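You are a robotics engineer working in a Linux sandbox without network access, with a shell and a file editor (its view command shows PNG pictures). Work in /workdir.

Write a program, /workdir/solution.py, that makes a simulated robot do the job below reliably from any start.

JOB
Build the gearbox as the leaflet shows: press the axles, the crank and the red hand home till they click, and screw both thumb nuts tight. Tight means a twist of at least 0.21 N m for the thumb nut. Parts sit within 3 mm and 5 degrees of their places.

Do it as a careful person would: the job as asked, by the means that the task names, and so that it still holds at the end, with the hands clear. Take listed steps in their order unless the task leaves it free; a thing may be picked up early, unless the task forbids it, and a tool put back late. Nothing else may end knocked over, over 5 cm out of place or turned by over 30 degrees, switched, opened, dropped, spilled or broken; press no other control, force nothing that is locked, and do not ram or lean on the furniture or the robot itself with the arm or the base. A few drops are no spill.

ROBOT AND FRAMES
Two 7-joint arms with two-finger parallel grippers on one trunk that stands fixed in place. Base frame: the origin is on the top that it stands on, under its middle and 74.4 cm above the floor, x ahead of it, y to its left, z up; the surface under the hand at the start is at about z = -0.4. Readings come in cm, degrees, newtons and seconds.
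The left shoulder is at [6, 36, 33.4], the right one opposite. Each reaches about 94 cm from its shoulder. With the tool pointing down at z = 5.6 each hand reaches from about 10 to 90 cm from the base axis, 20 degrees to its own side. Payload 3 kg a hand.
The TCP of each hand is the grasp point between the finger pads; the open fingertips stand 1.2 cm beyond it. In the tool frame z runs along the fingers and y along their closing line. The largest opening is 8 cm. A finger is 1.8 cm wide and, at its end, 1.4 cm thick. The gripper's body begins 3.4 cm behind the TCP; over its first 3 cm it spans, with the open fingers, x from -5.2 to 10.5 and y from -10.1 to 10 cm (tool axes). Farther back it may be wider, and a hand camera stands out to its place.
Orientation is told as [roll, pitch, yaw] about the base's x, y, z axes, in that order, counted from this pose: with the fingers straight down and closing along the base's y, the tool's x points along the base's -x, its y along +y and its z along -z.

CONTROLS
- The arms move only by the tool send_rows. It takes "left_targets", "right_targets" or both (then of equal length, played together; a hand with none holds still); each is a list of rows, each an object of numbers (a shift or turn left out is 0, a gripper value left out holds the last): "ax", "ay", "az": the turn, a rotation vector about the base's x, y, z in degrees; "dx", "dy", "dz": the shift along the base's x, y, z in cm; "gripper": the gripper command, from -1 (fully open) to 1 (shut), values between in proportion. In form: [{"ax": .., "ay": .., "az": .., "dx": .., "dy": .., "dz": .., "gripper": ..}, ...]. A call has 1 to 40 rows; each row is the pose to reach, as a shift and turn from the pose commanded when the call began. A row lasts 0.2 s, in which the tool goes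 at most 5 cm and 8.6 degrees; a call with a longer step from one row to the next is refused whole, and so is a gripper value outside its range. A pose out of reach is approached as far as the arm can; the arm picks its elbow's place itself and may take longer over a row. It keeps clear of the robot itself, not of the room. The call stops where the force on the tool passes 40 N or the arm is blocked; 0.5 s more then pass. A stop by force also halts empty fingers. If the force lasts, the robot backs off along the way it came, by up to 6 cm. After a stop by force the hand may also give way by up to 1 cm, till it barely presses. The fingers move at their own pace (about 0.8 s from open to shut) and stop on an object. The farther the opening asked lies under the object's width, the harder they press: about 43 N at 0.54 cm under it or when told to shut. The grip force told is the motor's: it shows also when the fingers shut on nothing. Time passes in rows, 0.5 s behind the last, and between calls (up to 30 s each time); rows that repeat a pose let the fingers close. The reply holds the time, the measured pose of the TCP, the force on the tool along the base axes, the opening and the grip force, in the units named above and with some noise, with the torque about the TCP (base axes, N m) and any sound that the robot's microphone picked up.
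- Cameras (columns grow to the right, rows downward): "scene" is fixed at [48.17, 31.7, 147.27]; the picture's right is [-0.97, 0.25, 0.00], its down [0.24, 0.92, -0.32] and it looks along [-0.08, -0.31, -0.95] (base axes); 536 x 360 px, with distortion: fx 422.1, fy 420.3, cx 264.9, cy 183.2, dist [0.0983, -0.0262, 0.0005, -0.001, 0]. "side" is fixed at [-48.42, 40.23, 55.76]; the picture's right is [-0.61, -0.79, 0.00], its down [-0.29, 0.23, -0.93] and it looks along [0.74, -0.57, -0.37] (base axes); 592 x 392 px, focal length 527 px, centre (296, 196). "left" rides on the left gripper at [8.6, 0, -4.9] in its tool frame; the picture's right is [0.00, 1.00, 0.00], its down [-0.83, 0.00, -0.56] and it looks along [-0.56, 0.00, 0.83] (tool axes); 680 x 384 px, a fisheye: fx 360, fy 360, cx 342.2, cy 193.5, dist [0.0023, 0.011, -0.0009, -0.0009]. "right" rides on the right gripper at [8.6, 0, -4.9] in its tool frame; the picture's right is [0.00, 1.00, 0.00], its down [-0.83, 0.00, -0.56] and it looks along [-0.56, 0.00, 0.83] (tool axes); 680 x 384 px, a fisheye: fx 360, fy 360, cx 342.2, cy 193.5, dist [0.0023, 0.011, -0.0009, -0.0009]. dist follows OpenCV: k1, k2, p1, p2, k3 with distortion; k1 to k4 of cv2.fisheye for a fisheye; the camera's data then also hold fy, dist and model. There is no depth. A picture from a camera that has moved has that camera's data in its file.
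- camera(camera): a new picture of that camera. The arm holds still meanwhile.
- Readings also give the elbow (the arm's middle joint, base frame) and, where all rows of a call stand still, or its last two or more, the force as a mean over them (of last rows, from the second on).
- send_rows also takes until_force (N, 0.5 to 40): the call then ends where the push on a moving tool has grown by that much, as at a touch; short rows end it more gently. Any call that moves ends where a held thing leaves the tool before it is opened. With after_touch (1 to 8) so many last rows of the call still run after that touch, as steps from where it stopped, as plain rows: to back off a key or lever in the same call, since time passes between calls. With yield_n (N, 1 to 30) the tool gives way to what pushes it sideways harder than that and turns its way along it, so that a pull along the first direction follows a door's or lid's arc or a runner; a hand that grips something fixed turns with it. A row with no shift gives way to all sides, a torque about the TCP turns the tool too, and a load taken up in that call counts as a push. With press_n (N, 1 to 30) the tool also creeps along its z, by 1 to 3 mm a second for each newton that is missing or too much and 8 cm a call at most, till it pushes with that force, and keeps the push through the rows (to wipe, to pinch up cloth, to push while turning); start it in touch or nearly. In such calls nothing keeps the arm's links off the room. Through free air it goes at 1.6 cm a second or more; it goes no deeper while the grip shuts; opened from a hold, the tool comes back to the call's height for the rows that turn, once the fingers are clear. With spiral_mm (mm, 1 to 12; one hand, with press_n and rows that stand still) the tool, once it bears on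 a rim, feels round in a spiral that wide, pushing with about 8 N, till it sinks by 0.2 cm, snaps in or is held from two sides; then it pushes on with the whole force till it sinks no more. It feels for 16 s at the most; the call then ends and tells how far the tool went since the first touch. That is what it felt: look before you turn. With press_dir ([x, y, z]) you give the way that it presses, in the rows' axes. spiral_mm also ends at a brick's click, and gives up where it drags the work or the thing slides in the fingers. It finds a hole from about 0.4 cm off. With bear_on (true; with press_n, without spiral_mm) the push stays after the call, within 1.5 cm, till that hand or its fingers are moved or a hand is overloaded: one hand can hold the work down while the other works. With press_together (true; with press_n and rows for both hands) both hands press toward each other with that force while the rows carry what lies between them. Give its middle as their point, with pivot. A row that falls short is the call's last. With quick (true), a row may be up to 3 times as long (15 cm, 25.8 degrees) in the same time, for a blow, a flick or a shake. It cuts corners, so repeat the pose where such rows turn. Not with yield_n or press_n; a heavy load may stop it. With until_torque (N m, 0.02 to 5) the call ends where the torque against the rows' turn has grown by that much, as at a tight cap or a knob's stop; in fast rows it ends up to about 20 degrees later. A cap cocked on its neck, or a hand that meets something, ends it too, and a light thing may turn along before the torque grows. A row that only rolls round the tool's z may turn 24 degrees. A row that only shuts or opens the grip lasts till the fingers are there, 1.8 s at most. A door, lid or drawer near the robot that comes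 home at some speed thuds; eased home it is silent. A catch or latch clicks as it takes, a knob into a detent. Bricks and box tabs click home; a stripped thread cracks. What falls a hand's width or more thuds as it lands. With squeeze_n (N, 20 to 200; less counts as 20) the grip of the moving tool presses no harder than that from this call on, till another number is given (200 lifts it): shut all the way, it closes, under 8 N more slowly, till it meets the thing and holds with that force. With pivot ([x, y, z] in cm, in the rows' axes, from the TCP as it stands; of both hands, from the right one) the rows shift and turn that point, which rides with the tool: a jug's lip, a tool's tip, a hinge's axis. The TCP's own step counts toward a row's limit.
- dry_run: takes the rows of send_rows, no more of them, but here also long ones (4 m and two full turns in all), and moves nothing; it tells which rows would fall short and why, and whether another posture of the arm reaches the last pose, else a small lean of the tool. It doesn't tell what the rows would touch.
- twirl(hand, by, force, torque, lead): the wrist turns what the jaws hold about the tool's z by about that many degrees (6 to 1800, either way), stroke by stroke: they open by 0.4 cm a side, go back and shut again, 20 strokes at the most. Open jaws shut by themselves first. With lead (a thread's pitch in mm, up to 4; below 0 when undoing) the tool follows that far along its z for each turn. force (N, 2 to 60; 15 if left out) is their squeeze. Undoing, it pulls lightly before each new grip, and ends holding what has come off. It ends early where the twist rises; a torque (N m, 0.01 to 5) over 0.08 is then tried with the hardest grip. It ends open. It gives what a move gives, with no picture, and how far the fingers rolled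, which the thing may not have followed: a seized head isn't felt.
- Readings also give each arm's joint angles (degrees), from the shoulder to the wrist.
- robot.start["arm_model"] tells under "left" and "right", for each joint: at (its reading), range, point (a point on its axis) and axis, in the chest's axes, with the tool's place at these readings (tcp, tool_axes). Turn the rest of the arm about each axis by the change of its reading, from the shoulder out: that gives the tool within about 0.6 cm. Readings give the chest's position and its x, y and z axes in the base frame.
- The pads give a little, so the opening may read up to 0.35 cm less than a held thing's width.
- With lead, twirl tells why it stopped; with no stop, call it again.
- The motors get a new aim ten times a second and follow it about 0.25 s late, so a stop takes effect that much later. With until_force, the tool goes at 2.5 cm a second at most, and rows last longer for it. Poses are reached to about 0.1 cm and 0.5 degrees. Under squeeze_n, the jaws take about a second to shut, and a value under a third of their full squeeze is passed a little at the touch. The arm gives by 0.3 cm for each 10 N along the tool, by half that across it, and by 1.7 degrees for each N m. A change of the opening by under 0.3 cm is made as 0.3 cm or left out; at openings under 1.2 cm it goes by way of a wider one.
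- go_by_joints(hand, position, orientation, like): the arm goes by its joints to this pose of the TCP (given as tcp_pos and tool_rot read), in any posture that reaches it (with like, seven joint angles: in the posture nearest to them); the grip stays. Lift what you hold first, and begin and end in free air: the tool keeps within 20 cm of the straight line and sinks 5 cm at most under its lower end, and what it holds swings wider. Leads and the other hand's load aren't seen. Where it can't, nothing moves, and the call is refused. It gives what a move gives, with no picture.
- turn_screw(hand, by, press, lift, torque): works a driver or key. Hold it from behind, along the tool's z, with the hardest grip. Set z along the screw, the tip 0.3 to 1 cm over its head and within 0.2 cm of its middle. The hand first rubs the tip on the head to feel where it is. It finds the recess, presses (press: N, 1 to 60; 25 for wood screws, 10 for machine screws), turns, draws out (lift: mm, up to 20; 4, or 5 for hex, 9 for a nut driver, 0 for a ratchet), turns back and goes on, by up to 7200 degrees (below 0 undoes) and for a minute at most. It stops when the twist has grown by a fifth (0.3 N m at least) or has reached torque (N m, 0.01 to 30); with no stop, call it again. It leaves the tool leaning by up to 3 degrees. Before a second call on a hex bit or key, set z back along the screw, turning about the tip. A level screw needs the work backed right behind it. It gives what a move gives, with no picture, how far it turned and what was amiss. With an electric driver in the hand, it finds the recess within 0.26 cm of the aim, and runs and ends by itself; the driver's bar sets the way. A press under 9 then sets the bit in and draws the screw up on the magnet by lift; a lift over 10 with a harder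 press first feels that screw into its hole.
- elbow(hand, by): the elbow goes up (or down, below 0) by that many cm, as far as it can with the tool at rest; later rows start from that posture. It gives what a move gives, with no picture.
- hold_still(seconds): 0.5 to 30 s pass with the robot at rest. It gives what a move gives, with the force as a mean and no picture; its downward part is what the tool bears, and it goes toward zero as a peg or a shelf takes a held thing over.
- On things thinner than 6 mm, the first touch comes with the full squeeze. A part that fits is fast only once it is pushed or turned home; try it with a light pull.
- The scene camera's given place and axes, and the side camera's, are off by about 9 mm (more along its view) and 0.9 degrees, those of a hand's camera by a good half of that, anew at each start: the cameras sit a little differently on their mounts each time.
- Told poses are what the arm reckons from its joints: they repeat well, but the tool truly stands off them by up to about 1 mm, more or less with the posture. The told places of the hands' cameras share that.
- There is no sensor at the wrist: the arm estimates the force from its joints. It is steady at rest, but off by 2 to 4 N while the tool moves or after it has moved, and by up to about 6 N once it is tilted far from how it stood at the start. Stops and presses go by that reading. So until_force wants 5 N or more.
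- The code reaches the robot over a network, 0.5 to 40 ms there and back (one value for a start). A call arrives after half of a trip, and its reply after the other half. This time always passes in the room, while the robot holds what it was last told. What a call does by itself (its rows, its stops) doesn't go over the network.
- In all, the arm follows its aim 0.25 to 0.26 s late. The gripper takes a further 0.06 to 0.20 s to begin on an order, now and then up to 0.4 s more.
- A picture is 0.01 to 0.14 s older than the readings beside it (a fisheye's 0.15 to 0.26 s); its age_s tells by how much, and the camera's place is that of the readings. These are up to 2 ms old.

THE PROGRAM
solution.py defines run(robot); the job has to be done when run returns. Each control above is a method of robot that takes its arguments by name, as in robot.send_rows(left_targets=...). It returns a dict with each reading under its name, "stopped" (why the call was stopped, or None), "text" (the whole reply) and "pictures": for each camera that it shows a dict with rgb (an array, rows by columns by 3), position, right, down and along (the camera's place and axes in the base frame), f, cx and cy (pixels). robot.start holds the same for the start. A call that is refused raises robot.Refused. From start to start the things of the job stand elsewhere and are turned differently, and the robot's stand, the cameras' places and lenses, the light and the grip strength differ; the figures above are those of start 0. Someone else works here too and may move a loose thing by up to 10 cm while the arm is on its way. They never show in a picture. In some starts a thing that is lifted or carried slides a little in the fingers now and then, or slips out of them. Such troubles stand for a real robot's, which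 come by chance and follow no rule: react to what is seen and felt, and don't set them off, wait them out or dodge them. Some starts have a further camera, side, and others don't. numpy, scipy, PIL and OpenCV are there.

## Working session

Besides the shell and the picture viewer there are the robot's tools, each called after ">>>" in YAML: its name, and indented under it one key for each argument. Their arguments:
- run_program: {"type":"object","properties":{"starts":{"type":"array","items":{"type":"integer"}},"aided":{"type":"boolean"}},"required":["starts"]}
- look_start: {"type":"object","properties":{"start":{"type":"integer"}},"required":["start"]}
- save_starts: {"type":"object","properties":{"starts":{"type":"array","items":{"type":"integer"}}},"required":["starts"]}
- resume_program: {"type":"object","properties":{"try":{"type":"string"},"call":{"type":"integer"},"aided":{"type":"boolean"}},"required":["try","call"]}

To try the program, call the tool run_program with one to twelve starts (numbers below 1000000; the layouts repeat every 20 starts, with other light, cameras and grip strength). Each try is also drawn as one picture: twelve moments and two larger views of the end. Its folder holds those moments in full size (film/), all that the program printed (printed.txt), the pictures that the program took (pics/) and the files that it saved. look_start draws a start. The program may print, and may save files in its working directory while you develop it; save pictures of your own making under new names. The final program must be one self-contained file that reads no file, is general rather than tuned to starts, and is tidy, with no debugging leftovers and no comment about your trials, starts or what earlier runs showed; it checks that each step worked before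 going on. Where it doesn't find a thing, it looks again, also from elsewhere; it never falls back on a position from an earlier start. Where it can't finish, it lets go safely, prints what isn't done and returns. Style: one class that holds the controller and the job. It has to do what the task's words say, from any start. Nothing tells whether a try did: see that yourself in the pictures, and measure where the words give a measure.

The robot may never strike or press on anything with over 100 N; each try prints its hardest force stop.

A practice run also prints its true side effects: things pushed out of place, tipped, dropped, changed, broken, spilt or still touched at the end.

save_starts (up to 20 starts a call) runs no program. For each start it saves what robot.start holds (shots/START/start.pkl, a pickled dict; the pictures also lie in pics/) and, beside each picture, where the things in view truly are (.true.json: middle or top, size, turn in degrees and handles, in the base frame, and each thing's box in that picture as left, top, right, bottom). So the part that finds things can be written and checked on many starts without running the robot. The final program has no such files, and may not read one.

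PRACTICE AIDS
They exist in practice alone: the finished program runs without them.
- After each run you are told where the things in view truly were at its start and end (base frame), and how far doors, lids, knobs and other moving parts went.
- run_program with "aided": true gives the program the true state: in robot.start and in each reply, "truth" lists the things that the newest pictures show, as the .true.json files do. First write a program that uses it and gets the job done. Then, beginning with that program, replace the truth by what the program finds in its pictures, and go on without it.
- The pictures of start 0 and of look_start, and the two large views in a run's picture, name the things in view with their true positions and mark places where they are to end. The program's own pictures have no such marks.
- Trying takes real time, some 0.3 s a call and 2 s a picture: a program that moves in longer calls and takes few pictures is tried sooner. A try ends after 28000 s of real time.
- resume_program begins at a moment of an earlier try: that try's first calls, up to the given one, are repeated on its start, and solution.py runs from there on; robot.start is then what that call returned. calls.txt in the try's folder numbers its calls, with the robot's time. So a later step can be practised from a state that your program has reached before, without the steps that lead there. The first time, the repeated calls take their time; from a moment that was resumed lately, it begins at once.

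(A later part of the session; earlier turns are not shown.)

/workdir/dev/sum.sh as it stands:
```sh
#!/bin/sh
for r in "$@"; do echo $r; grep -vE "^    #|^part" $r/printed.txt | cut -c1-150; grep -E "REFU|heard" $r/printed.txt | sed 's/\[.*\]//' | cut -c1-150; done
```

```bash
cd /workdir && cat > dev/lg.sh <<'EOF'
#!/bin/sh
# lg.sh RUN FROM TO
awk -v a=$2 -v b=$3 '/^    #/{n=substr($1,2)+0} n>=a&&n<=b' /workdir/runs/$1/printed.txt | sed "s/  */ /g; s/\[ /[/g; s/ \]/]/g; s/{.until_force.: /u/; s/the push on the tool grew[^{]*/PUSH/; s/the torque grew[^{]*/TORQUE/; s/'//g; s/ send / /" | cut -c1-150
EOF
sh dev/lg.sh 034_start3 913 2000
```

```text
 #913 look
 base moved [0.05 0.03 -0.06 -0.32] support 0.33
 #914 r [30.48 23.62 13.04] [-0.3 -0.2 120.4] F [0.4 0. -0.4] Tz 0.04 op 2.1 32.9 
 #915 r u7} [30.46 23.54 11.16] [-0.2 0. 120.4] F [0.5 0.2 0.3] Tz 0.09 op 2.1 32.8 
 #916 r u7} [30.45 23.62 10.89] [-0.2 0. 120.4] F [-0.8 0.9 1.] Tz 0.1 op 2.1 33.2 the force on the tool changed by as much as was asked 
 #917 r [30.51 23.51 11.11] [-0.2 -0.1 120.4] F [-0.2 1.3 -0.4] Tz -0.05 op 2.1 33.3 
 #918 r u7} [30.51 23.58 10.93] [-0.2 0. 120.4] F [0.2 0.1 0.6] Tz 0.06 op 2.1 33.0 the force on the tool changed by as much as was asked 
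 #919 r [30.5 23.48 10.91] [-0.1 0. 120.4] F [-0.1 0.9 -0.1] Tz 0.03 op 3.2 0.1 
 #920 r [30.47 23.47 14.78] [-0.2 -0.1 120.4] F [-0.1 -0.5 -0.1] Tz -0.11 op 3.2 0.2 
 #921 r [30.48 23.49 14.81] [-0.2 0. 119.9] F [0.3 -0.3 0.] Tz -0.08 op 0.0 25.2 
 #922 r go_b [30.48 23.51 22.93] [-0.2 -0.1 119.9] F [-0.2 1.2 -0.9] Tz -0.05 op 0.0 25.4 
 #923 r go_b [30.54 23.51 15.91] [-0.1 0. 119.9] F [0. -0.2 0.] Tz 0.01 op 0.0 25.7 
 #925 look
 base moved [-0.04 -0.04 0.04 -0.02] support 0.33
 #926 r u7} [30.49 23.48 12.46] [-0.1 0. 119.9] F [0.4 0.3 0.2] Tz 0.12 op 0.0 25.3 
 #927 r u7} [30.47 23.5 11.83] [-0.1 0. 119.9] F [0.2 -0.2 -0.2] Tz 0.06 op 0.0 25.1 the force on the tool changed by as much as was asked 
 #928 r [30.51 23.43 12.09] [-0.2 0. 119.8] F [0. 0.1 -0.2] Tz -0.03 op 0.0 26.2 
 #929 r u7} [30.49 23.48 11.83] [-0.1 0. 119.9] F [-0.3 -0.5 0.8] Tz 0.06 op 0.0 25.4 the force on the tool changed by as much as was asked 
 #930 r [30.5 23.46 11.82] [0.1 -0.2 119.9] F [-0.1 0.8 5.5] Tz 0.05 op 0.0 25.5 
 #931 r [30.51 23.53 11.81] [0.2 -0.1 119.9] F [0.1 -1.6 9.6] Tz 0.01 op 0.0 26.1 
 #932 r [30.52 23.52 11.8] [0.1 -0.2 119.9] F [-0.6 -1.6 13.] Tz 0.01 op 0.0 25.6 
 #933 r [30.47 23.52 11.7] [0. -0.2 119.8] F [0.5 -1.4 15.1] Tz 0.06 op 0.0 25.5 {heard: snap}
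 #934 r [30.49 23.44 15.94] [0.3 -0.1 119.9] F [-0.2 -1.3 0.6] Tz -0.04 op 0.0 25.5 
 feel -8.175 10.2 -> 0.25
Setback: the crank sits 2 mm high.
 pick crank right [30.52 23.5 8.84] tilt 0 w 2.2 cost 0.02 [68. 26. -0. 105. 0. 48. -68.]
 #935 r [30.5 23.45 15.94] [0.3 -0.1 119.9] F [-0.4 -1.3 0.7] Tz -0.03 op 4.0 0.1 
 #936 r go_b [30.54 23.39 22.86] [0.3 -0.1 119.8] F [1.2 0.2 0.9] Tz 0.08 op 4.0 0.1 
 #937 r go_b [30.49 23.49 17.81] [-0.1 0.1 135.] F [-0.4 0. 0.5] Tz 0.08 op 4.0 0.0 
 #939 look
 agree pick 0.93
 #940 r [30.46 23.54 13.73] [-0.1 0.1 135.4] F [-0.4 -1.2 -0.3] Tz 0.05 op 4.0 0.0 
 #941 r u10} [30.46 23.57 10.77] [-0.1 0.1 135.4] F [0. 0. 0.2] Tz 0.06 op 4.0 0.1 
 #942 r {squeeze_n: 200} [30.45 23.58 10.77] [-0.1 0.1 135.9] F [-0.1 -0.2 0.] Tz 0.05 op 2.1 32.5 
 #943 r [30.47 23.56 13.79] [-0.1 0.1 135.9] F [0.2 0.7 -1.2] Tz -0.06 op 2.1 32.3 
 #944 r [30.44 23.34 17.] [0. 0.2 135.8] F [0.3 -1.8 -17.5] Tz -0.09 op 2.1 32.7 
 picked: op 2.1 held [0.06 0. 1.93]
 #945 r go_b [30.4 23.6 22.] [0. 0.2 135.4] F [-0.7 0.1 -1.9] Tz 0.1 op 2.1 33.2 {heard: pop}
 #946 r go_b [30.42 23.54 14.97] [-0.1 0.2 135.3] F [0.5 0.9 0.2] Tz -0.11 op 2.1 32.9 
 #948 look
 base moved [-0.01 -0.05 -0.01 -0.01] support 0.35
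 #949 r [30.45 23.49 13.11] [-0.1 0.2 135.3] F [-0.2 0.5 0.7] Tz 0.07 op 2.1 33.3 
 #950 r u7} [30.44 23.48 11.21] [0. 0.2 135.3] F [-0.6 -0.1 -0.1] Tz 0.19 op 2.1 33.1 
 #951 r u7} [30.42 23.55 10.76] [0.1 0.3 135.2] F [-0.7 -0.6 2.7] Tz 0.1 op 2.1 33.0 
 #952 r [30.43 23.5 10.55] [0. 0. 135.2] F [-0.2 1.2 0.5] Tz 0.14 op 3.2 0.1 
 #953 r [30.42 23.43 14.67] [0. 0. 135.2] F [0.5 -0.8 -0.2] Tz -0.12 op 3.2 0.0 
 #954 r [30.4 23.45 14.65] [0. 0. 135.2] F [0.4 -0.8 -0.2] Tz -0.13 op 0.0 25.2 
 #955 r go_b [30.49 23.44 22.91] [0. 0. 135.2] F [-0.5 0.2 -0.3] Tz -0.11 op 0.0 25.1 
 #956 r go_b [30.48 23.49 15.88] [0. 0. 135.2] F [0.2 -0.7 0.1] Tz 0.08 op 0.0 25.3 
 #958 look
 base moved [0.05 -0.01 -0.04 0.2] support 0.38
 #959 r u7} [30.5 23.42 12.49] [0. 0. 135.2] F [-0.8 0.3 0.4] Tz 0.04 op 0.0 25.5 
 #960 r u7} [30.51 23.48 11.25] [0. 0. 135.2] F [0.4 0.7 0.2] Tz 0.11 op 0.0 24.9 the force on the tool changed by as much as was asked 
 #961 r [30.46 23.34 11.51] [0. 0. 135.2] F [0.3 0.1 -0.8] Tz 0.02 op 0.0 25.3 
 #962 r u7} [30.46 23.36 11.24] [0. 0. 135.2] F [-0.4 -0.2 -0.3] Tz 0.05 op 0.0 25.7 the force on the tool changed by as much as was asked 
 #963 r [30.47 23.38 11.23] [0. 0. 135.2] F [-1.2 -3. 5.8] Tz 0.06 op 0.0 24.8 
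 #964 r [30.49 23.4 11.23] [0. 0. 135.3] F [-2.2 -4.7 9.9] Tz 0.08 op 0.0 25.0 
 #965 r [30.49 23.4 11.23] [-0.1 0. 135.3] F [-3.1 -7.1 14.3] Tz 0.09 op 0.0 25.6 
 #966 r [30.53 23.41 11.24] [0. 0. 135.3] F [-5.8 -10.3 18.9] Tz 0.08 op 0.0 25.2 
 #967 r [30.53 23.41 11.24] [-0.1 -0.1 135.3] F [-4.8 -7.2 19.7] Tz 0.09 op 0.0 25.1 
 #968 r [30.51 23.36 15.94] [0. 0. 135.2] F [-0.3 0. -0.2] Tz -0.06 op 0.0 25.5 
 feel -8.175 10.2 -> -0.21
STEP 19 # 968 red hand 8.175 t 1597.1 real 2986 base [30.51 15.22 0.05] -89.87
 pick red hand left [20.25 4.84 0.06] tilt 0 w 2.2 cost 0.49 [65. 0. 0. 166. -0. 14. 39.]
 #969 l [25.55 52.37 69.35] [0. 9.9 40.] F [-0.5 -0.1 0.2] Tz -0.14 op 4.03 0.0 
 #970 r go_b [57.04 -18.89 47.21] [1.6 4.9 52.1] F [0.3 -0.9 -0.4] Tz -0.05 op 0.0 25.3 
 #971 r go_b [28.06 -48.69 69.33] [0.4 9.8 -29.9] F [-0.6 0.8 -0.9] Tz -0.03 op 0.0 25.4 
 #972 l go_b [55.36 29.68 44.2] [8.3 -16.9 31.8] F [-1.3 2.4 0.9] Tz -0.27 op 4.03 0.0 
 #973 l go_b [20.25 4.87 8.81] [0. 0. -26.9] F [-0.2 0.3 0.8] Tz -0.09 op 4.03 0.0 
 #975 look
 agree pick 0.99
 #976 l [20.24 4.97 4.88] [0. 0.1 -27.7] F [-1.3 0.7 -0.1] Tz -0.11 op 4.03 0.0 
 #977 l u10} [20.29 4.96 1.81] [0. 0.1 -27.7] F [-0.8 0.9 1.9] Tz -0.15 op 4.03 0.1 
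 #978 l {squeeze_n: 200} [20.29 4.96 1.8] [0. 0.1 -27.7] F [-0.8 1. 1.8] Tz -0.14 op 2.1 32.9 
 #979 l [20.28 4.99 4.83] [0. 0.1 -27.7] F [-1.2 0.6 -0.8] Tz -0.29 op 2.1 33.3 
 #980 l [20.3 4.97 8.86] [0. 0.1 -27.7] F [0.2 0.1 -1.6] Tz -0.46 op 2.1 33.4 
 picked: op 2.1 held [0.02 0. 1.74]
 #981 l go_b [22.8 -0.51 15.9] [0. 0.2 -27.7] F [0.2 0.3 -1.] Tz -0.3 op 2.1 33.3 
 #982 l go_b [30.55 7.05 15.31] [0.2 -0.1 -59.6] F [-1.1 -0.5 0.2] Tz -0.2 op 2.1 33.1 
 #984 look
 base moved [-0.04 -0.05 -0.01 -0.06] support 0.42
 #985 l [30.47 6.98 13.5] [0.3 -0.1 -59.5] F [-0.1 -0.5 0.8] Tz -0.26 op 2.1 32.7 
 #986 l u7} [30.54 6.99 11.6] [0.2 -0.1 -59.5] F [0. 1.2 1.] Tz 0.02 op 2.1 33.0 
 #987 l u7} [30.54 6.97 11.08] [0.2 -0.1 -59.5] F [-0.3 1.3 0.5] Tz 0.01 op 2.1 32.9 the force on the tool changed by as much as was asked 
 #988 l [30.41 6.93 11.33] [-0.2 0.5 -60.] F [-0.6 1.6 -0.7] Tz -0.17 op 2.1 33.3 
 #989 l u7} [30.51 6.97 11.07] [-0.2 0.4 -60.] F [-1.4 1. 1.6] Tz -0.09 op 2.1 32.5 
 #990 l [30.49 7.02 11.03] [-0.2 0.4 -60.] F [-0.4 1.1 -0.7] Tz -0.2 op 3.2 0.1 
 #991 l [30.49 7.04 15.28] [-0.2 0.4 -60.] F [0.1 0.9 -0.8] Tz -0.33 op 3.2 0.0 
 #992 l [30.49 7.04 15.24] [-0.2 0.4 -60.] F [0.1 0.9 -0.7] Tz -0.33 op 0.0 25.9 
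 #993 l go_b [30.5 6.98 16.57] [-0.3 0. -60.1] F [0.3 -0.2 -1.2] Tz -0.26 op 0.0 25.5 
 #995 look
 base moved [-0.04 -0.04 -0. 0.03] support 0.43
 #996 l u7} [30.51 7. 13.06] [-0.3 0. -60.] F [-1.2 0.8 0.3] Tz 0.1 op 0.0 26.2 
 #997 l u7} [30.51 6.97 12.19] [-0.2 0. -60.] F [-0.8 1. 0.7] Tz -0.03 op 0.0 25.5 the force on the tool changed by as much as was asked 
 #998 l [30.4 6.93 12.4] [0.3 -0.1 -60.] F [-0.3 0.5 0.2] Tz -0.27 op 0.0 25.6 
 #999 l u7} [30.44 6.91 12.18] [0.2 0. -60.] F [-0.4 -0.1 1.6] Tz -0.21 op 0.0 25.4 the force on the tool changed by as much as was asked 
 #1000 l [30.43 6.95 12.17] [0.2 -0.2 -59.6] F [-1. -0.9 7.6] Tz -0.24 op 0.0 26.2 
 #1001 l [30.44 6.93 12.17] [0.3 -0.1 -59.5] F [-2.3 0.5 13.7] Tz -0.21 op 0.0 26.0 
 #1002 l [30.46 6.92 12.16] [0.3 -0.1 -59.5] F [-3.4 1.6 19.1] Tz -0.19 op 0.0 25.4 
 #1003 l [30.47 6.9 12.16] [0.3 -0.1 -59.5] F [-4.5 2.9 24.6] Tz -0.2 op 0.0 25.9 
 #1004 l [30.48 6.9 12.16] [0.3 -0.2 -59.5] F [-4.2 1.5 26.5] Tz -0.19 op 0.0 25.8 
 #1005 l [30.4 6.94 16.61] [0.2 -0.1 -59.5] F [-1. 0.3 -0.9] Tz -0.32 op 0.0 25.9 
 feel 8.175 10.85 -> 0.06
The gearbox is built.
 #1006 l go_b [48.81 32.12 42.86] [-0.3 4.9 -9.8] F [-1.5 1.3 -0.7] Tz -0.23 op 0.0 25.9 
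 #1007 l go_b [25.55 52.34 69.3] [-0.1 10. 40.1] F [-0.9 0.5 -0.7] Tz -0.13 op 0.0 26.3 
END t 1652.8 real 3089
 
```

```bash
cd /workdir && sh dev/sum.sh runs/034_start20 | grep -v "picked\|^ *$\|agree pick" | sed 's/cost .*//; s/  */ /g' | awk '/^STEP 16/{p=1} p||/STEP|Setback|feel|settle|heard/' | cut -c1-110
```

```text
 feel 0 2.0 -> 0.023
STEP 0 # 97 axle -8.175 t 126.0 real 123 base [ 25.81 -18.61 -0.67] -88.29
 feel -8.175 8.25 -> 0.11
STEP 1 # 126 axle -2.725 t 179.2 real 163 base [ 25.81 -18.59 -0.66] -88.47
 feel -2.725 8.25 -> 0.05
STEP 2 # 155 axle 2.725 t 220.7 real 201 base [ 25.81 -18.62 -0.66] -88.45
 feel 2.725 8.25 -> 0.05
STEP 3 # 185 axle 8.175 t 260.4 real 238 base [ 25.8 -18.59 -0.66] -88.43
 feel 8.175 8.25 -> 0.05
STEP 4 # 216 short collar -8.175 t 317.9 real 288 base [ 25.77 -18.59 -0.66] -88.42
 agree settle 0.45
STEP 5 # 253 short collar -2.725 t 378.6 real 342 base [ 25.83 -18.55 -0.74] -88.4
 agree settle 0.43
STEP 6 # 289 medium collar 2.725 t 432.6 real 395 base [ 25.82 -18.51 -0.69] -88.4
 agree settle 0.4
STEP 7 # 322 tall collar 8.175 t 487.5 real 446 base [ 25.8 -18.52 -0.65] -88.38
 agree settle 0.44
STEP 8 # 352 pinion -8.175 t 538.9 real 498 base [ 25.79 -18.51 -0.61] -88.4
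 feel -8.175 9.85 -> 0.07
STEP 9 # 381 white gear -2.725 t 588.3 real 555 base [ 25.78 -18.57 -0.66] -88.47
 feel -2.725 7.3 -> 0.869
Setback: the white gear sits 9 mm high.
 feel -2.725 7.3 -> 0.01
STEP 10 # 481 blue gear 2.725 t 731.3 real 772 base [ 25.8 -18.59 -0.66] -88.4
 feel 2.725 7.3 -> 0.0
STEP 11 # 514 green gear 8.175 t 779.8 real 844 base [ 25.76 -18.61 -0.66] -88.42
 feel 8.175 10.5 -> 0.028
STEP 12 # 544 sleeve -14.48 t 828.3 real 906 base [ 25.77 -18.52 -0.66] -88.38
 feel -14.48 7.35 -> 0.02
STEP 13 # 571 sleeve 14.48 t 873.8 real 966 base [ 25.81 -18.61 -0.66] -88.38
 feel 14.48 7.35 -> 0.059
STEP 14 # 602 bridge 0.0 t 932.2 real 1061 base [ 25.76 -18.58 -0.66] -88.26
 feel 0.0 8.35 -> 0.03
STEP 15 # 633 ring 8.175 t 976.5 real 1166 base [ 25.79 -18.55 -0.66] -88.49
 feel 8.175 9.25 -> 0.068
STEP 16 # 663 nut -14.48 t 1025.4 real 1226 base [ 25.75 -18.53 -0.66] -88.35
 pick nut right [53.44 12.45 -0.64] tilt 0 w 3.0 
 base moved [ 0.1 -0.04 -0.04 0.02] support 0.82
 base moved [ 0.01 -0.01 0.01 -0.11] support 0.82
 feel -14.48 9.95 -> 0.75
 free turn 120
 free turn 120
 base moved [ 0.03 -0.06 0.01 0.07] support 0.3
 feel -14.48 9.95 -> 0.0
STEP 17 # 777 nut 14.48 t 1283.0 real 2023 base [ 25.9 -18.63 -0.66] -88.37
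 pick nut right [ 32.25 -45.23 -0.66] tilt 32 w 3.0 
 base moved [-0.12 0.06 0.05 -0.12] support 0.77
 base moved [ 0.04 0.02 -0.02 -0.11] support 0.79
 feel 14.48 9.95 -> 0.808
 free turn 64
 free turn 80
 base moved [ 0.02 -0.06 -0.01 0.09] support 0.17
 feel 14.48 9.95 -> 0.039
STEP 18 # 939 crank -8.175 t 1646.8 real 2794 base [ 25.83 -18.62 -0.66] -88.51
 pick crank left [36.18 -3.84 0.46] tilt 0 w 5.1 
 put down crank [38. -6. 0.54] 0.0
 pick crank right [38. -6. 0.54] tilt -10 w 5.1 
 put down crank [38. -6. -0.66] 1.0
 pick crank left [38. -6. -0.66] tilt 0 w 2.2 
 base moved [ 0.03 -0.04 -0.02 0.02] support 0.25
 base moved [-0.01 0.03 0.02 -0.01] support 0.29
 feel -8.175 10.2 -> 0.31
Setback: the crank sits 3 mm high.
 pick crank left [ 25.64 -10.48 8.23] tilt 0 w 2.2 
 base moved [-0.02 0.01 -0.02 -0.12] support 0.25
Setback: the crank did not go on.
 put down crank [ 25.64 -10.48 8.23] 1.0
 located base [ 25.82 -18.62 -0.68] -> [ 25.79 -17.97 -0.67] up 1.0 belief 0.39
 base moved [ 0.07 0.01 -0.01 0.01] support 0.76
 feel -8.175 10.2 -> 0.3
Setback: the crank sits 3 mm high.
 pick crank right [25.64 -9.8 8.23] tilt 0 w 2.2 
 base moved [-0.14 0.02 0.03 0.44] support 0.37
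Setback: the crank did not go on.
 put down crank [25.64 -9.8 8.23] 1.0
 located base [ 25.72 -17.94 -0.63] -> [ 25.81 -17.34 -0.65] up 1.0 belief 0.38
 base moved [ 0.07 -0.02 -0.03 -0.01] support 0.77
 feel -8.175 10.2 -> 0.28
Setback: the crank sits 3 mm high.
 pick crank right [25.69 -9.17 8.23] tilt 0 w 2.2 
 base moved [-0.01 0.02 0.1 0.41] support 0.44
 base moved [ 0.01 0.61 -0.1 -0.39] support 0.7
 feel -8.175 10.2 -> 0.28
Setback: the crank sits 3 mm high.
 pick crank right [25.69 -9.18 8.32] tilt 0 w 2.2 
 base moved [-0.1 0.04 0.02 0.18] support 0.37
Setback: the crank did not go on.
 put down crank [25.69 -9.18 8.32] 1.0
 located base [ 25.77 -16.7 -0.64] -> [ 25.83 -16.13 -0.69] up 1.0 belief 0.38
 pick crank right [25.69 -9.18 8.32] tilt 0 w 2.2 
 base moved [ 0.06 -0.05 0.06 -0.27] support 0.4
Setback: the crank did not go on.
 put down crank [25.69 -9.18 8.32] 1.0
 located crank [25.69 -9.18 8.32] -> [25.75 -7.56 7.97] up 1.0 belief 0.9
 located base [ 25.89 -16.18 -0.63] -> [ 25.77 -15.68 -0.7 ] up 1.0 belief 0.39
 base moved [ 0.07 -0.02 0.03 -0.06] support 0.33
 feel -8.175 10.2 -> 0.28
Setback: the crank sits 3 mm high.
 pick crank right [25.7 -7.5 8.18] tilt 0 w 2.2 
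 base moved [ 0.06 -0.15 -0. -0.07] support 0.2
Setback: the crank did not go on.
 put down crank [25.7 -7.5 8.18] 1.0
 located base [ 25.9 -15.85 -0.66] -> [ 25.76 -15.27 -0.67] up 1.0 belief 0.38
 base moved [ 0.05 0.02 -0. -0.12] support 0.81
 feel -8.175 10.2 -> 0.3
Setback: the crank sits 3 mm high.
 pick crank left [25.69 -7.09 8.23] tilt 0 w 2.2 
 base moved [ 0.02 -0.11 0.08 0.15] support 0.45
Setback: the crank did not go on.
 put down crank [25.69 -7.09 8.23] 1.0
 located base [ 25.83 -15.36 -0.58] -> [ 25.74 -14.69 -0.66] up 1.0 belief 0.46
Stopped: too many tries at the crank. Not done: crank, red hand.
END t 3312.2 real 5932
 #125 l send Tz 0.1 op 0.0 22.7 {'heard': 'snap'}
 #154 l send Tz 0.12 op 0.0 23.0 {'heard': 'snap'}
 #184 l send Tz 0.1 op 0.0 22.6 {'heard': 'snap'}
 #195 REFUSED go_by_joints it found no way there; nothing moved
 #205 REFUSED go_by_joints it found no way there; nothing moved
 #215 l send Tz 0.17 op 0.0 22.5 {'heard': 'snap'}
 #594 REFUSED go_by_joints it found no way there; nothing moved
 #808 REFUSED go_by_joints it found no way there; nothing moved
 #922 REFUSED go_by_joints it found no way there; nothing moved
 #925 REFUSED go_by_joints it found no way there; nothing moved
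 #928 REFUSED go_by_joints it found no way there; nothing moved
 #1009 l send Tz 0.18 op 0.0 23.1 {'heard': 'snap'}
 #1471 REFUSED go_by_joints it found no way there; nothing moved
 #1473 REFUSED go_by_joints it found no way there; nothing moved
 #1475 REFUSED go_by_joints it found no way there; nothing moved
 #1499 REFUSED go_by_joints it found no way there; nothing moved
 #1553 REFUSED go_by_joints it found no way there; nothing moved
 #1561 REFUSED go_by_joints it found no way there; nothing moved
 #1566 REFUSED go_by_joints it found no way there; nothing moved
```

```bash
cd /workdir && cat dev/seq.py; cd dev; python3 seq.py 034_start3 913,925,939,948,958,984,995
```

```text
from replay import *
run=sys.argv[1]; ns=[int(x) for x in sys.argv[2].split(',')]
g,log=load(run); ims=[]
x0,x1=(170,510) if len(sys.argv)<4 else (0,680)
for l in log:
    if l['n'] in ns or (len(ns)==2 and ns[0]<=l['n']<=ns[1]):
        im=np.array(Image.open(l['file']).convert('RGB'))[::-1,::-1][:,x0:x1].copy()
        im=np.clip(im*(110/max(im.mean(),20)),0,255).astype('uint8')
        cv2.putText(im,f"{l['n']} {l['cur']}",(2,378),0,.45,(255,255,255)); ims.append(im)
sheet(ims,4 if x0 else 2)
```

View /workdir/v/a.png

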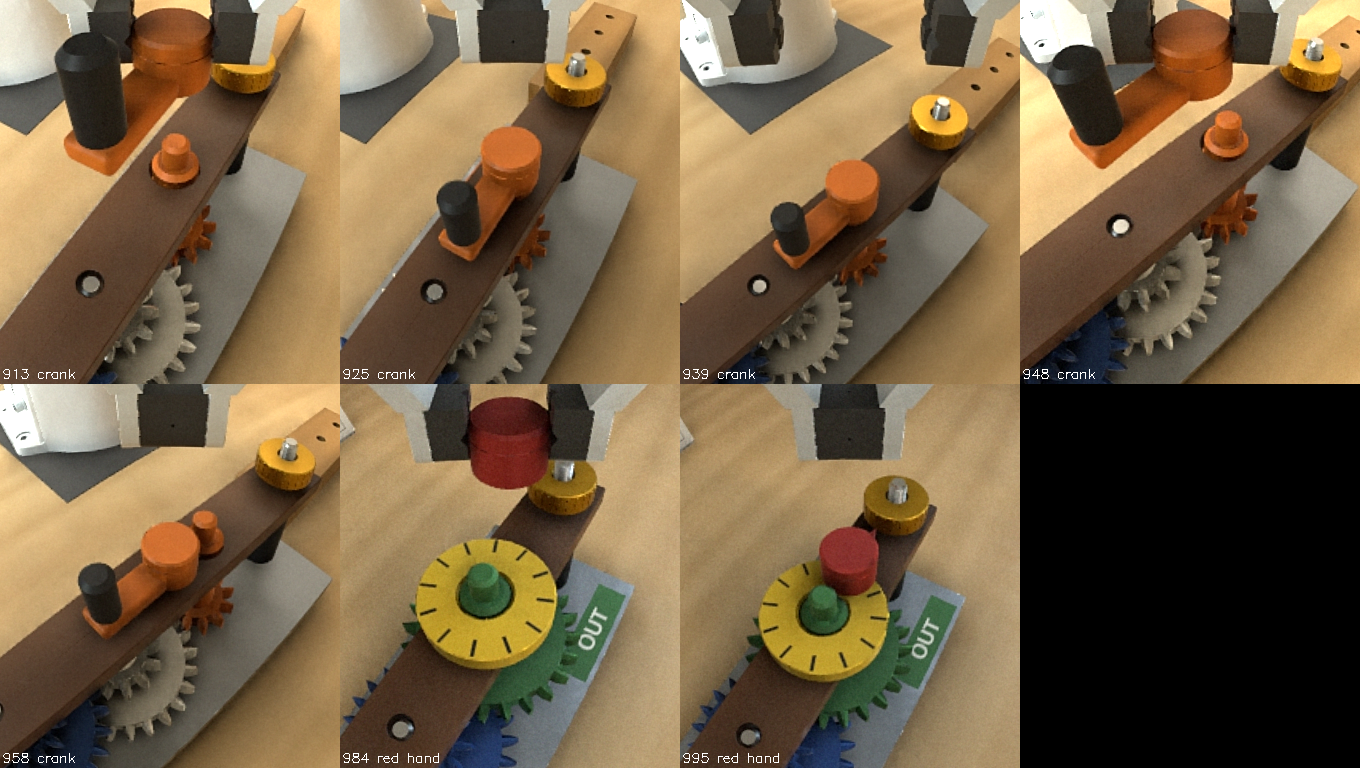

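```bash
cd /workdir && sh dev/lg.sh 034_start20 390 470 | grep -v go_b | sed 's/the force on the tool changed by as much as was asked/STOP/; s/ Tz.*op/ op/' ; sed -i "s/s\/the push on the tool grew/s\/the force on the tool changed/" dev/lg.sh
```

```text
 #390 r {squeeze_n: 200} [38.39 -61.42 3.31] [0.2 20. -34.5] F [-0.2 0.5 2.2] op 1.95 29.1 
 #391 r [38.34 -61.37 6.26] [0.1 20. -34.5] F [1.4 -0.1 0.1] op 1.95 28.7 
 #392 r [39.51 -62.15 10.14] [0.1 20. -34.5] F [-0.1 0.9 0.1] op 1.95 28.7 
 picked: op 1.95 held [-1.18 0. 3.81]
 #397 look ([25.8, -15.7, 12.5], 78.0, 0, [10.4, 14.7])
 base moved [0. 0.01 0.01 0.07] support 0.68
 #398 r [25.8 -15.64 12.65] [0.4 19.8 61.8] F [-0.6 0.8 1.5] op 1.95 28.9 
 #399 r u7} [25.78 -15.69 10.7] [0.4 19.8 61.7] F [-0.1 1.8 -0.1] op 1.95 29.2 
 #400 r u7} [25.78 -15.63 9.12] [0.4 19.9 61.7] F [-0.7 1.3 0.] op 1.95 29.4 STOP 
 #401 r [25.87 -15.71 9.43] [-0.1 20. 61.9] F [0.1 1.9 -0.4] op 1.95 28.7 
 #402 r u7} [25.78 -15.7 7.35] [0. 20. 61.9] F [-1. 0. 1.4] op 1.95 28.7 STOP 
 #403 r [25.82 -15.67 7.61] [0. 20.1 61.9] F [-0.6 -1.6 -0.5] op 1.95 29.4 
 #404 r u7} [25.81 -15.7 7.34] [0. 20. 61.9] F [-0.1 -0.1 1.] op 1.95 28.1 STOP 
 #405 r [25.88 -15.65 7.63] [0.5 20.4 66.6] F [-0.5 -1.2 -0.1] op 1.95 29.4 
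 #406 r u7} [25.87 -15.67 7.39] [0.5 20.3 66.5] F [-1.1 -0.9 1.1] op 1.95 28.6 STOP 
 #407 r [25.74 -15.64 7.58] [0. 19.9 66.9] F [-0.5 -4.2 -0.2] op 1.95 29.1 
 #408 r u7} [25.78 -15.65 7.35] [0.2 19.7 67.] F [-1.2 -2. 1.4] op 1.95 28.9 STOP 
 #409 r [25.78 -15.64 7.69] [0. 20.1 56.7] F [-2.1 -0.8 0.4] op 1.95 29.5 
 #410 r u7} [25.77 -15.66 7.34] [0. 20. 56.8] F [-1.5 -0.3 2.6] op 1.95 28.9 STOP 
 #411 r [25.85 -15.72 7.57] [0.1 20.1 56.8] F [-2.4 0.9 1.8] op 1.95 29.1 
 #412 r u7} [25.86 -15.73 7.33] [0. 20. 56.8] F [-1.3 1.2 3.3] op 1.95 29.5 STOP 
 #413 r [25.78 -15.61 7.64] [0.3 20.3 71.5] F [-2.4 1.8 1.4] op 1.95 29.1 
 #414 r u7} [25.82 -15.65 7.35] [0.5 20.1 71.6] F [-0.6 0.8 2.7] op 1.95 29.2 STOP 
 #415 r [25.72 -15.64 7.64] [0.5 20.1 72.1] F [-1. -0.1 0.] op 1.95 28.8 
 #416 r u7} [25.75 -15.66 7.37] [0.5 20.1 72.] F [0.7 -1.3 1.5] op 1.95 28.9 STOP 
 #417 r [25.82 -15.65 7.63] [-0.1 20.1 52.] F [0.4 -1.3 0.6] op 1.95 29.2 
 #418 r u7} [25.8 -15.69 7.33] [0.1 20. 51.7] F [-0.1 0.4 2.1] op 1.95 29.1 STOP 
 #419 r [25.76 -15.63 7.63] [0. 20. 52.] F [-1. -0.5 1.4] op 1.95 28.8 
 #420 r u7} [25.76 -15.66 7.37] [0.1 20. 52.] F [-1.4 -0.3 2.3] op 1.95 28.7 STOP 
 #421 r [25.83 -15.65 7.65] [0.1 20. 63.7] F [-0.7 0.1 1.9] op 1.95 28.5 
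 #422 r u7} [25.85 -15.66 7.35] [0.2 20. 63.6] F [-1. 0.4 3.2] op 1.95 29.3 STOP 
 #423 r [25.86 -15.67 7.6] [0.1 20. 63.6] F [-0.4 1.2 1.1] op 1.95 29.0 
 #424 r u7} [25.83 -15.72 7.33] [0.1 20. 63.6] F [-2. -0.4 1.8] op 1.95 29.5 STOP 
 #425 r [25.83 -15.72 7.33] [0.1 20. 63.6] F [-1.9 0.2 1.4] op 3.15 0.0 
 #426 r [25.81 -15.7 14.41] [0.2 20. 63.6] F [-0.9 -0.5 -0.4] op 3.15 0.0 
 #427 r [25.81 -15.7 14.45] [0.2 20. 63.6] F [-1. 0. -0.4] op 1.25 0.0 
 #430 look ([25.8, -15.8, 5.4], 80.0, 1, [3.2, 7.6])
 base moved [-0. 0.02 -0.02 0.05] support 0.85
 #431 r u7} [25.48 -16.01 9.] [0.1 20.1 46.6] F [-1.4 -0.2 2.7] op 1.25 0.1 STOP 
 #432 r [25.47 -16.14 9.22] [0.1 20.1 46.6] F [-1.6 0.4 1.6] op 1.25 0.2 
 #433 r u7} [25.46 -16.13 9.01] [0.1 20.2 46.6] F [-2. 0.3 1.8] op 1.25 0.0 
 #434 r u7} [25.48 -16.14 8.95] [0.1 20.1 46.6] F [-1.1 0.8 2.8] op 1.25 0.0 STOP 
 #435 r [25.37 -16.01 9.23] [-0.4 19.8 46.4] F [-0.5 0.5 1.7] op 1.25 0.0 
 #436 r u7} [25.43 -16.03 8.91] [-0.3 19.8 46.4] F [-0.4 -0.6 1.9] op 1.25 0.1 STOP 
 #437 r [25.38 -16.04 12.56] [0.1 20. 47.1] F [-0.3 0.5 -0.3] op 1.25 0.0 
 feel -2.725 7.3 -> 0.869
Setback: the white gear sits 9 mm high.
 pick white gear left [25.7 -15.83 3.22] tilt 0 w 2.1 cost 0.12 [69. 16. -0. 126. 0. 38. -77.]
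 #438 l [25.62 52.45 69.28] [0.1 10. 40.] F [1. 0.9 1.5] op 3.9 0.1 
 #444 look ([25.8, -15.9, 5.3], 80.0, 2, [2.9, 7.6])
 agree pick 0.63
 #445 l [25.52 -15.59 11.73] [-0.1 0.2 -146.5] F [0. 0.2 1.2] op 3.9 0.1 
 #446 l u10} [25.54 -15.65 7.05] [-0.1 0.2 -146.6] F [0.2 0.1 0.8] op 3.9 0.1 
 #447 l {squeeze_n: 200} [25.59 -15.69 7.14] [0.2 0.2 -146.6] F [0.5 -1.5 2.] op 1.94 29.1 
 #448 l [25.59 -15.6 11.74] [-0.1 0.2 -146.6] F [0.1 0.8 -1.7] op 1.94 28.8 
 #449 l [25.5 -15.58 15.74] [-0.1 0.2 -146.6] F [-0.5 -0.2 -1.4] op 1.94 28.8 
 picked: op 1.94 held [-0.01 0. 3.92]
 #453 look ([25.7, -15.8, 12.6], 77.0, 2, [10.3, 14.8])
 base moved [0.03 -0.05 -0.04 -0.08] support 0.68
 #454 l [25.69 -15.8 12.52] [0.3 0.3 -148.6] F [-1.6 1.6 -2.] op 1.94 28.9 
 #455 l u7} [25.71 -15.85 11.45] [0.3 0.3 -148.6] F [0.3 0.4 -3.7] op 1.94 29.0 STOP 
 #456 l [25.68 -15.85 11.8] [0.3 0.3 -148.6] F [-0.7 0. -3.5] op 1.94 28.7 
 #457 l u7} [25.72 -15.86 10.7] [0.3 0.3 -148.6] F [0.5 -0.4 -0.7] op 1.94 28.9 
 #458 l u7} [25.74 -15.89 7.05] [0.3 0.3 -148.6] F [-0.3 1.1 -0.1] op 1.94 29.0 STOP 
 #459 l [25.73 -15.87 7.35] [0. -0.1 -148.1] F [0.2 1. -1.] op 1.94 29.2 
 #460 l u7} [25.74 -15.92 7.04] [-0.3 0. -148.] F [0.4 1.8 0.6] op 1.94 28.4 STOP 
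 #461 l [25.66 -15.86 7.39] [0.6 0.2 -143.7] F [-1.9 -0.1 -0.2] op 1.94 29.1 
 #462 l u7} [25.66 -15.89 7.03] [0.4 0.2 -143.8] F [-1.6 -1.6 0.3] op 1.94 29.2 STOP 
 #463 l [25.73 -15.74 7.27] [0.6 0.1 -143.3] F [-0.6 -1.7 -3.4] op 1.94 28.8 
 #464 l u7} [25.73 -15.83 7.09] [0.2 0.4 -143.3] F [-0.6 0.6 0.5] op 1.94 28.6 STOP 
 #465 l [25.76 -15.76 7.36] [0.4 0.2 -153.6] F [-1.7 -0.4 -1.3] op 1.94 29.0 
 #466 l u7} [25.77 -15.84 7.1] [0.3 0.2 -153.5] F [-0.4 -1.1 0.9] op 1.94 28.9 STOP 
 #467 l [25.7 -15.81 7.35] [0.4 0.3 -153.5] F [0.2 -0.4 -1.7] op 1.94 29.0 
 #468 l u7} [25.7 -15.86 7.03] [0.4 0.2 -153.5] F [-0.6 0.6 -1.2] op 1.94 29.6 STOP 
 #469 l [25.72 -15.85 7.36] [-0.1 0.1 -138.4] F [-0.5 -0.2 -2.] op 1.94 28.6 
 #470 l u7} [25.71 -15.85 6.27] [-0.1 0.1 -138.5] F [-0.9 1. -0.8] op 1.94 29.1 
```

```bash
cd /workdir && sh dev/lg.sh 034_start20 740 768 | sed 's/F \[[^]]*\]//'; echo; sh dev/lg.sh 034_start3 735 750| sed 's/F \[[^]]*\]//'; grep -c "torque grew" runs/034_start*/printed.txt;  grep "torque grew" runs/034_start*/printed.txt | sed 's/.*#/#/; s/\[.*\]//; s/the torque.*//'
```

```text
 #740 r [25.44 -4.05 9.44] [0. 0. -148.4]  Tz 0.03 op 3.82 0.1 
 #741 r [25.45 -4.05 9.44] [0. 0. -152.3]  Tz 0.08 op 3.82 0.1 
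 #742 r {squeeze_n: 200} [25.5 -4.11 9.43] [0. 0. -152.3]  Tz 0.13 op 2.93 29.4 
 #743 r {until_torque: 0.3} [25.5 -4.11 9.43] [0. 0. -164.3]  Tz 0.04 op 2.93 29.0 
 #744 r {squeeze_n: 20, until_torque: 0.44999999999999996} [25.53 -4.11 9.35] [0. -0.2 -28.9]  Tz 0.07 op 2.94 17.6 
 #745 r [25.42 -4.11 9.36] [0. -0.2 -28.5]  Tz 0.01 op 3.86 0.0 
 #746 r [25.45 -4.09 9.42] [0.1 0.1 -148.2]  Tz 0.18 op 3.86 0.1 
 #747 r [25.46 -4.09 9.42] [0.1 0.1 -152.3]  Tz 0.25 op 3.86 0.0 
 #748 r {squeeze_n: 200} [25.49 -4.13 9.41] [0.2 0.1 -152.3]  Tz 0.2 op 2.9 28.8 
 #749 r {until_torque: 0.3} [25.49 -4.12 9.41] [0.3 0. -164.3]  Tz 0.2 op 2.9 28.7 
 #750 r {squeeze_n: 20, until_torque: 0.44999999999999996} [25.53 -4.14 9.36] [0.1 -0.1 -28.7]  Tz 0.17 op 2.91 17.8 
 #751 r [25.53 -4.14 9.36] [0.1 -0.1 -28.9]  Tz 0.16 op 3.82 0.0 
 #752 r [25.47 -4.03 9.32] [0.1 0.2 -148.]  Tz 0.22 op 3.82 0.1 
 #753 r [25.48 -4.04 9.31] [0.1 0.2 -152.5]  Tz 0.1 op 3.82 0.1 
 #754 r {squeeze_n: 200} [25.51 -4.13 9.31] [0.2 0.1 -152.5]  Tz 0.09 op 2.94 28.9 
 #755 r {until_torque: 0.3} [25.47 -4.13 9.31] [0.2 0.1 -164.2]  Tz 0.05 op 2.94 28.9 
 #756 r {squeeze_n: 20, until_torque: 0.44999999999999996} [25.42 -4.05 9.32] [0. -0.1 105.9]  Tz 0.12 op 2.93 17.5 TORQUE
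 #757 r [25.42 -4.05 9.32] [0. -0.1 105.9]  Tz -0.01 op 3.82 0.0 
 #758 r [25.49 -4.04 9.3] [0. 0. -148.2]  Tz 0.18 op 3.82 0.0 
 #759 r [25.47 -4.09 9.34] [0. 0.1 -152.5]  Tz 0.04 op 3.82 0.1 
 #760 r {squeeze_n: 200} [25.48 -4.09 9.34] [0. 0.1 -152.5]  Tz 0.15 op 2.9 28.6 
 #761 r {until_torque: 0.3} [25.49 -4.08 9.34] [0. 0. -158.1]  Tz 0.06 op 2.91 28.9 TORQUE
 #762 r [25.49 -4.08 9.34] [0. 0.1 -157.7]  Tz 0.12 op 3.81 0.0 
 #763 r [25.5 -4.07 9.33] [0. 0.1 -148.]  Tz 0.08 op 3.81 0.0 
 #764 r [25.49 -4.06 9.32] [0. 0.1 -152.]  Tz 0.07 op 3.81 0.0 
 #765 r {squeeze_n: 200} [25.49 -4.07 9.32] [0. 0.1 -152.]  Tz -0.01 op 2.9 29.8 
 #766 r {until_torque: 0.3} [25.52 -4.07 9.32] [0. 0.1 -154.8]  Tz -0.04 op 2.9 29.1 TORQUE
 #767 r [25.51 -4.07 9.31] [0. 0.1 -154.7]  Tz 0.15 op 3.79 0.1 
 #768 r [25.53 -4.17 12.8] [-0.1 0.1 -154.8]  Tz 0.04 op 3.79 0.0 

 #735 l [30.7 29.93 10.3] [0.1 20.1 33.4]  Tz -0.17 op 3.83 0.0 
 #736 l [30.71 29.9 10.28] [0.1 20.1 29.4]  Tz -0.03 op 3.83 0.1 
 #737 l {squeeze_n: 200} [30.71 29.91 10.28] [0.1 20.1 29.3]  Tz -0.01 op 2.92 32.7 
 #738 l {until_torque: 0.3} [30.71 29.89 10.28] [0.2 20.1 17.5]  Tz -0.11 op 2.92 32.8 
 #739 l {squeeze_n: 20, until_torque: 0.44999999999999996} [30.64 29.74 10.34] [0.1 20. -62.3]  Tz 0.05 op 2.92 20.2 
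 #740 l [30.64 29.74 10.34] [0.1 20. -62.8]  Tz -0.11 op 3.83 0.0 
 #741 l [30.63 29.93 10.31] [-0.3 19.9 33.5]  Tz -0.04 op 3.83 0.0 
 #742 l [30.65 29.89 10.29] [-0.2 19.9 29.1]  Tz -0.21 op 3.83 0.1 
 #743 l {squeeze_n: 200} [30.64 29.91 10.29] [-0.1 19.9 29.1]  Tz -0.25 op 2.92 32.3 
 #744 l {until_torque: 0.3} [30.63 29.9 10.29] [-0.1 19.9 28.2]  Tz -0.32 op 2.92 32.8 TORQUE
 #745 l [30.63 29.9 10.28] [-0.1 19.9 28.4]  Tz -0.23 op 3.83 0.0 
 #746 l [30.7 29.99 10.27] [0. 19.9 33.5]  Tz -0.12 op 3.83 0.0 
 #747 l [30.65 29.93 10.23] [0. 19.9 29.5]  Tz -0.05 op 3.83 0.1 
 #748 l {squeeze_n: 200} [30.65 29.92 10.23] [0. 19.9 29.5]  Tz -0.12 op 2.92 33.2 
 #749 l {until_torque: 0.3} [30.65 29.92 10.23] [0. 19.9 28.5]  Tz -0.25 op 2.92 32.6 TORQUE
 #750 l [30.66 29.92 10.22] [0. 19.9 28.6]  Tz -0.12 op 3.83 0.1 
runs/034_start20/printed.txt:6
runs/034_start3/printed.txt:4
#756 r send {'squeeze_n': 20, 'until_torque': 0.44999999999999996}  Tz 0.12 op 2.93 17.5 
#761 r send {'until_torque': 0.3}  Tz 0.06 op 2.91 28.9 
#766 r send {'until_torque': 0.3}  Tz -0.04 op 2.9 29.1 
#908 l send {'squeeze_n': 20, 'until_torque': 0.44999999999999996}  Tz -0.01 op 2.94 18.0 
#913 l send {'until_torque': 0.3}  Tz 0.01 op 2.91 29.1 
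#918 l send {'until_torque': 0.3}  Tz 0.17 op 2.93 29.3 
#744 l send {'until_torque': 0.3}  Tz -0.32 op 2.92 32.8 
#749 l send {'until_torque': 0.3}  Tz -0.25 op 2.92 32.6 
#863 l send {'until_torque': 0.3}  Tz -0.35 op 2.95 33.0 
#868 l send {'until_torque': 0.3}  Tz -0.25 op 2.95 33.0 
```

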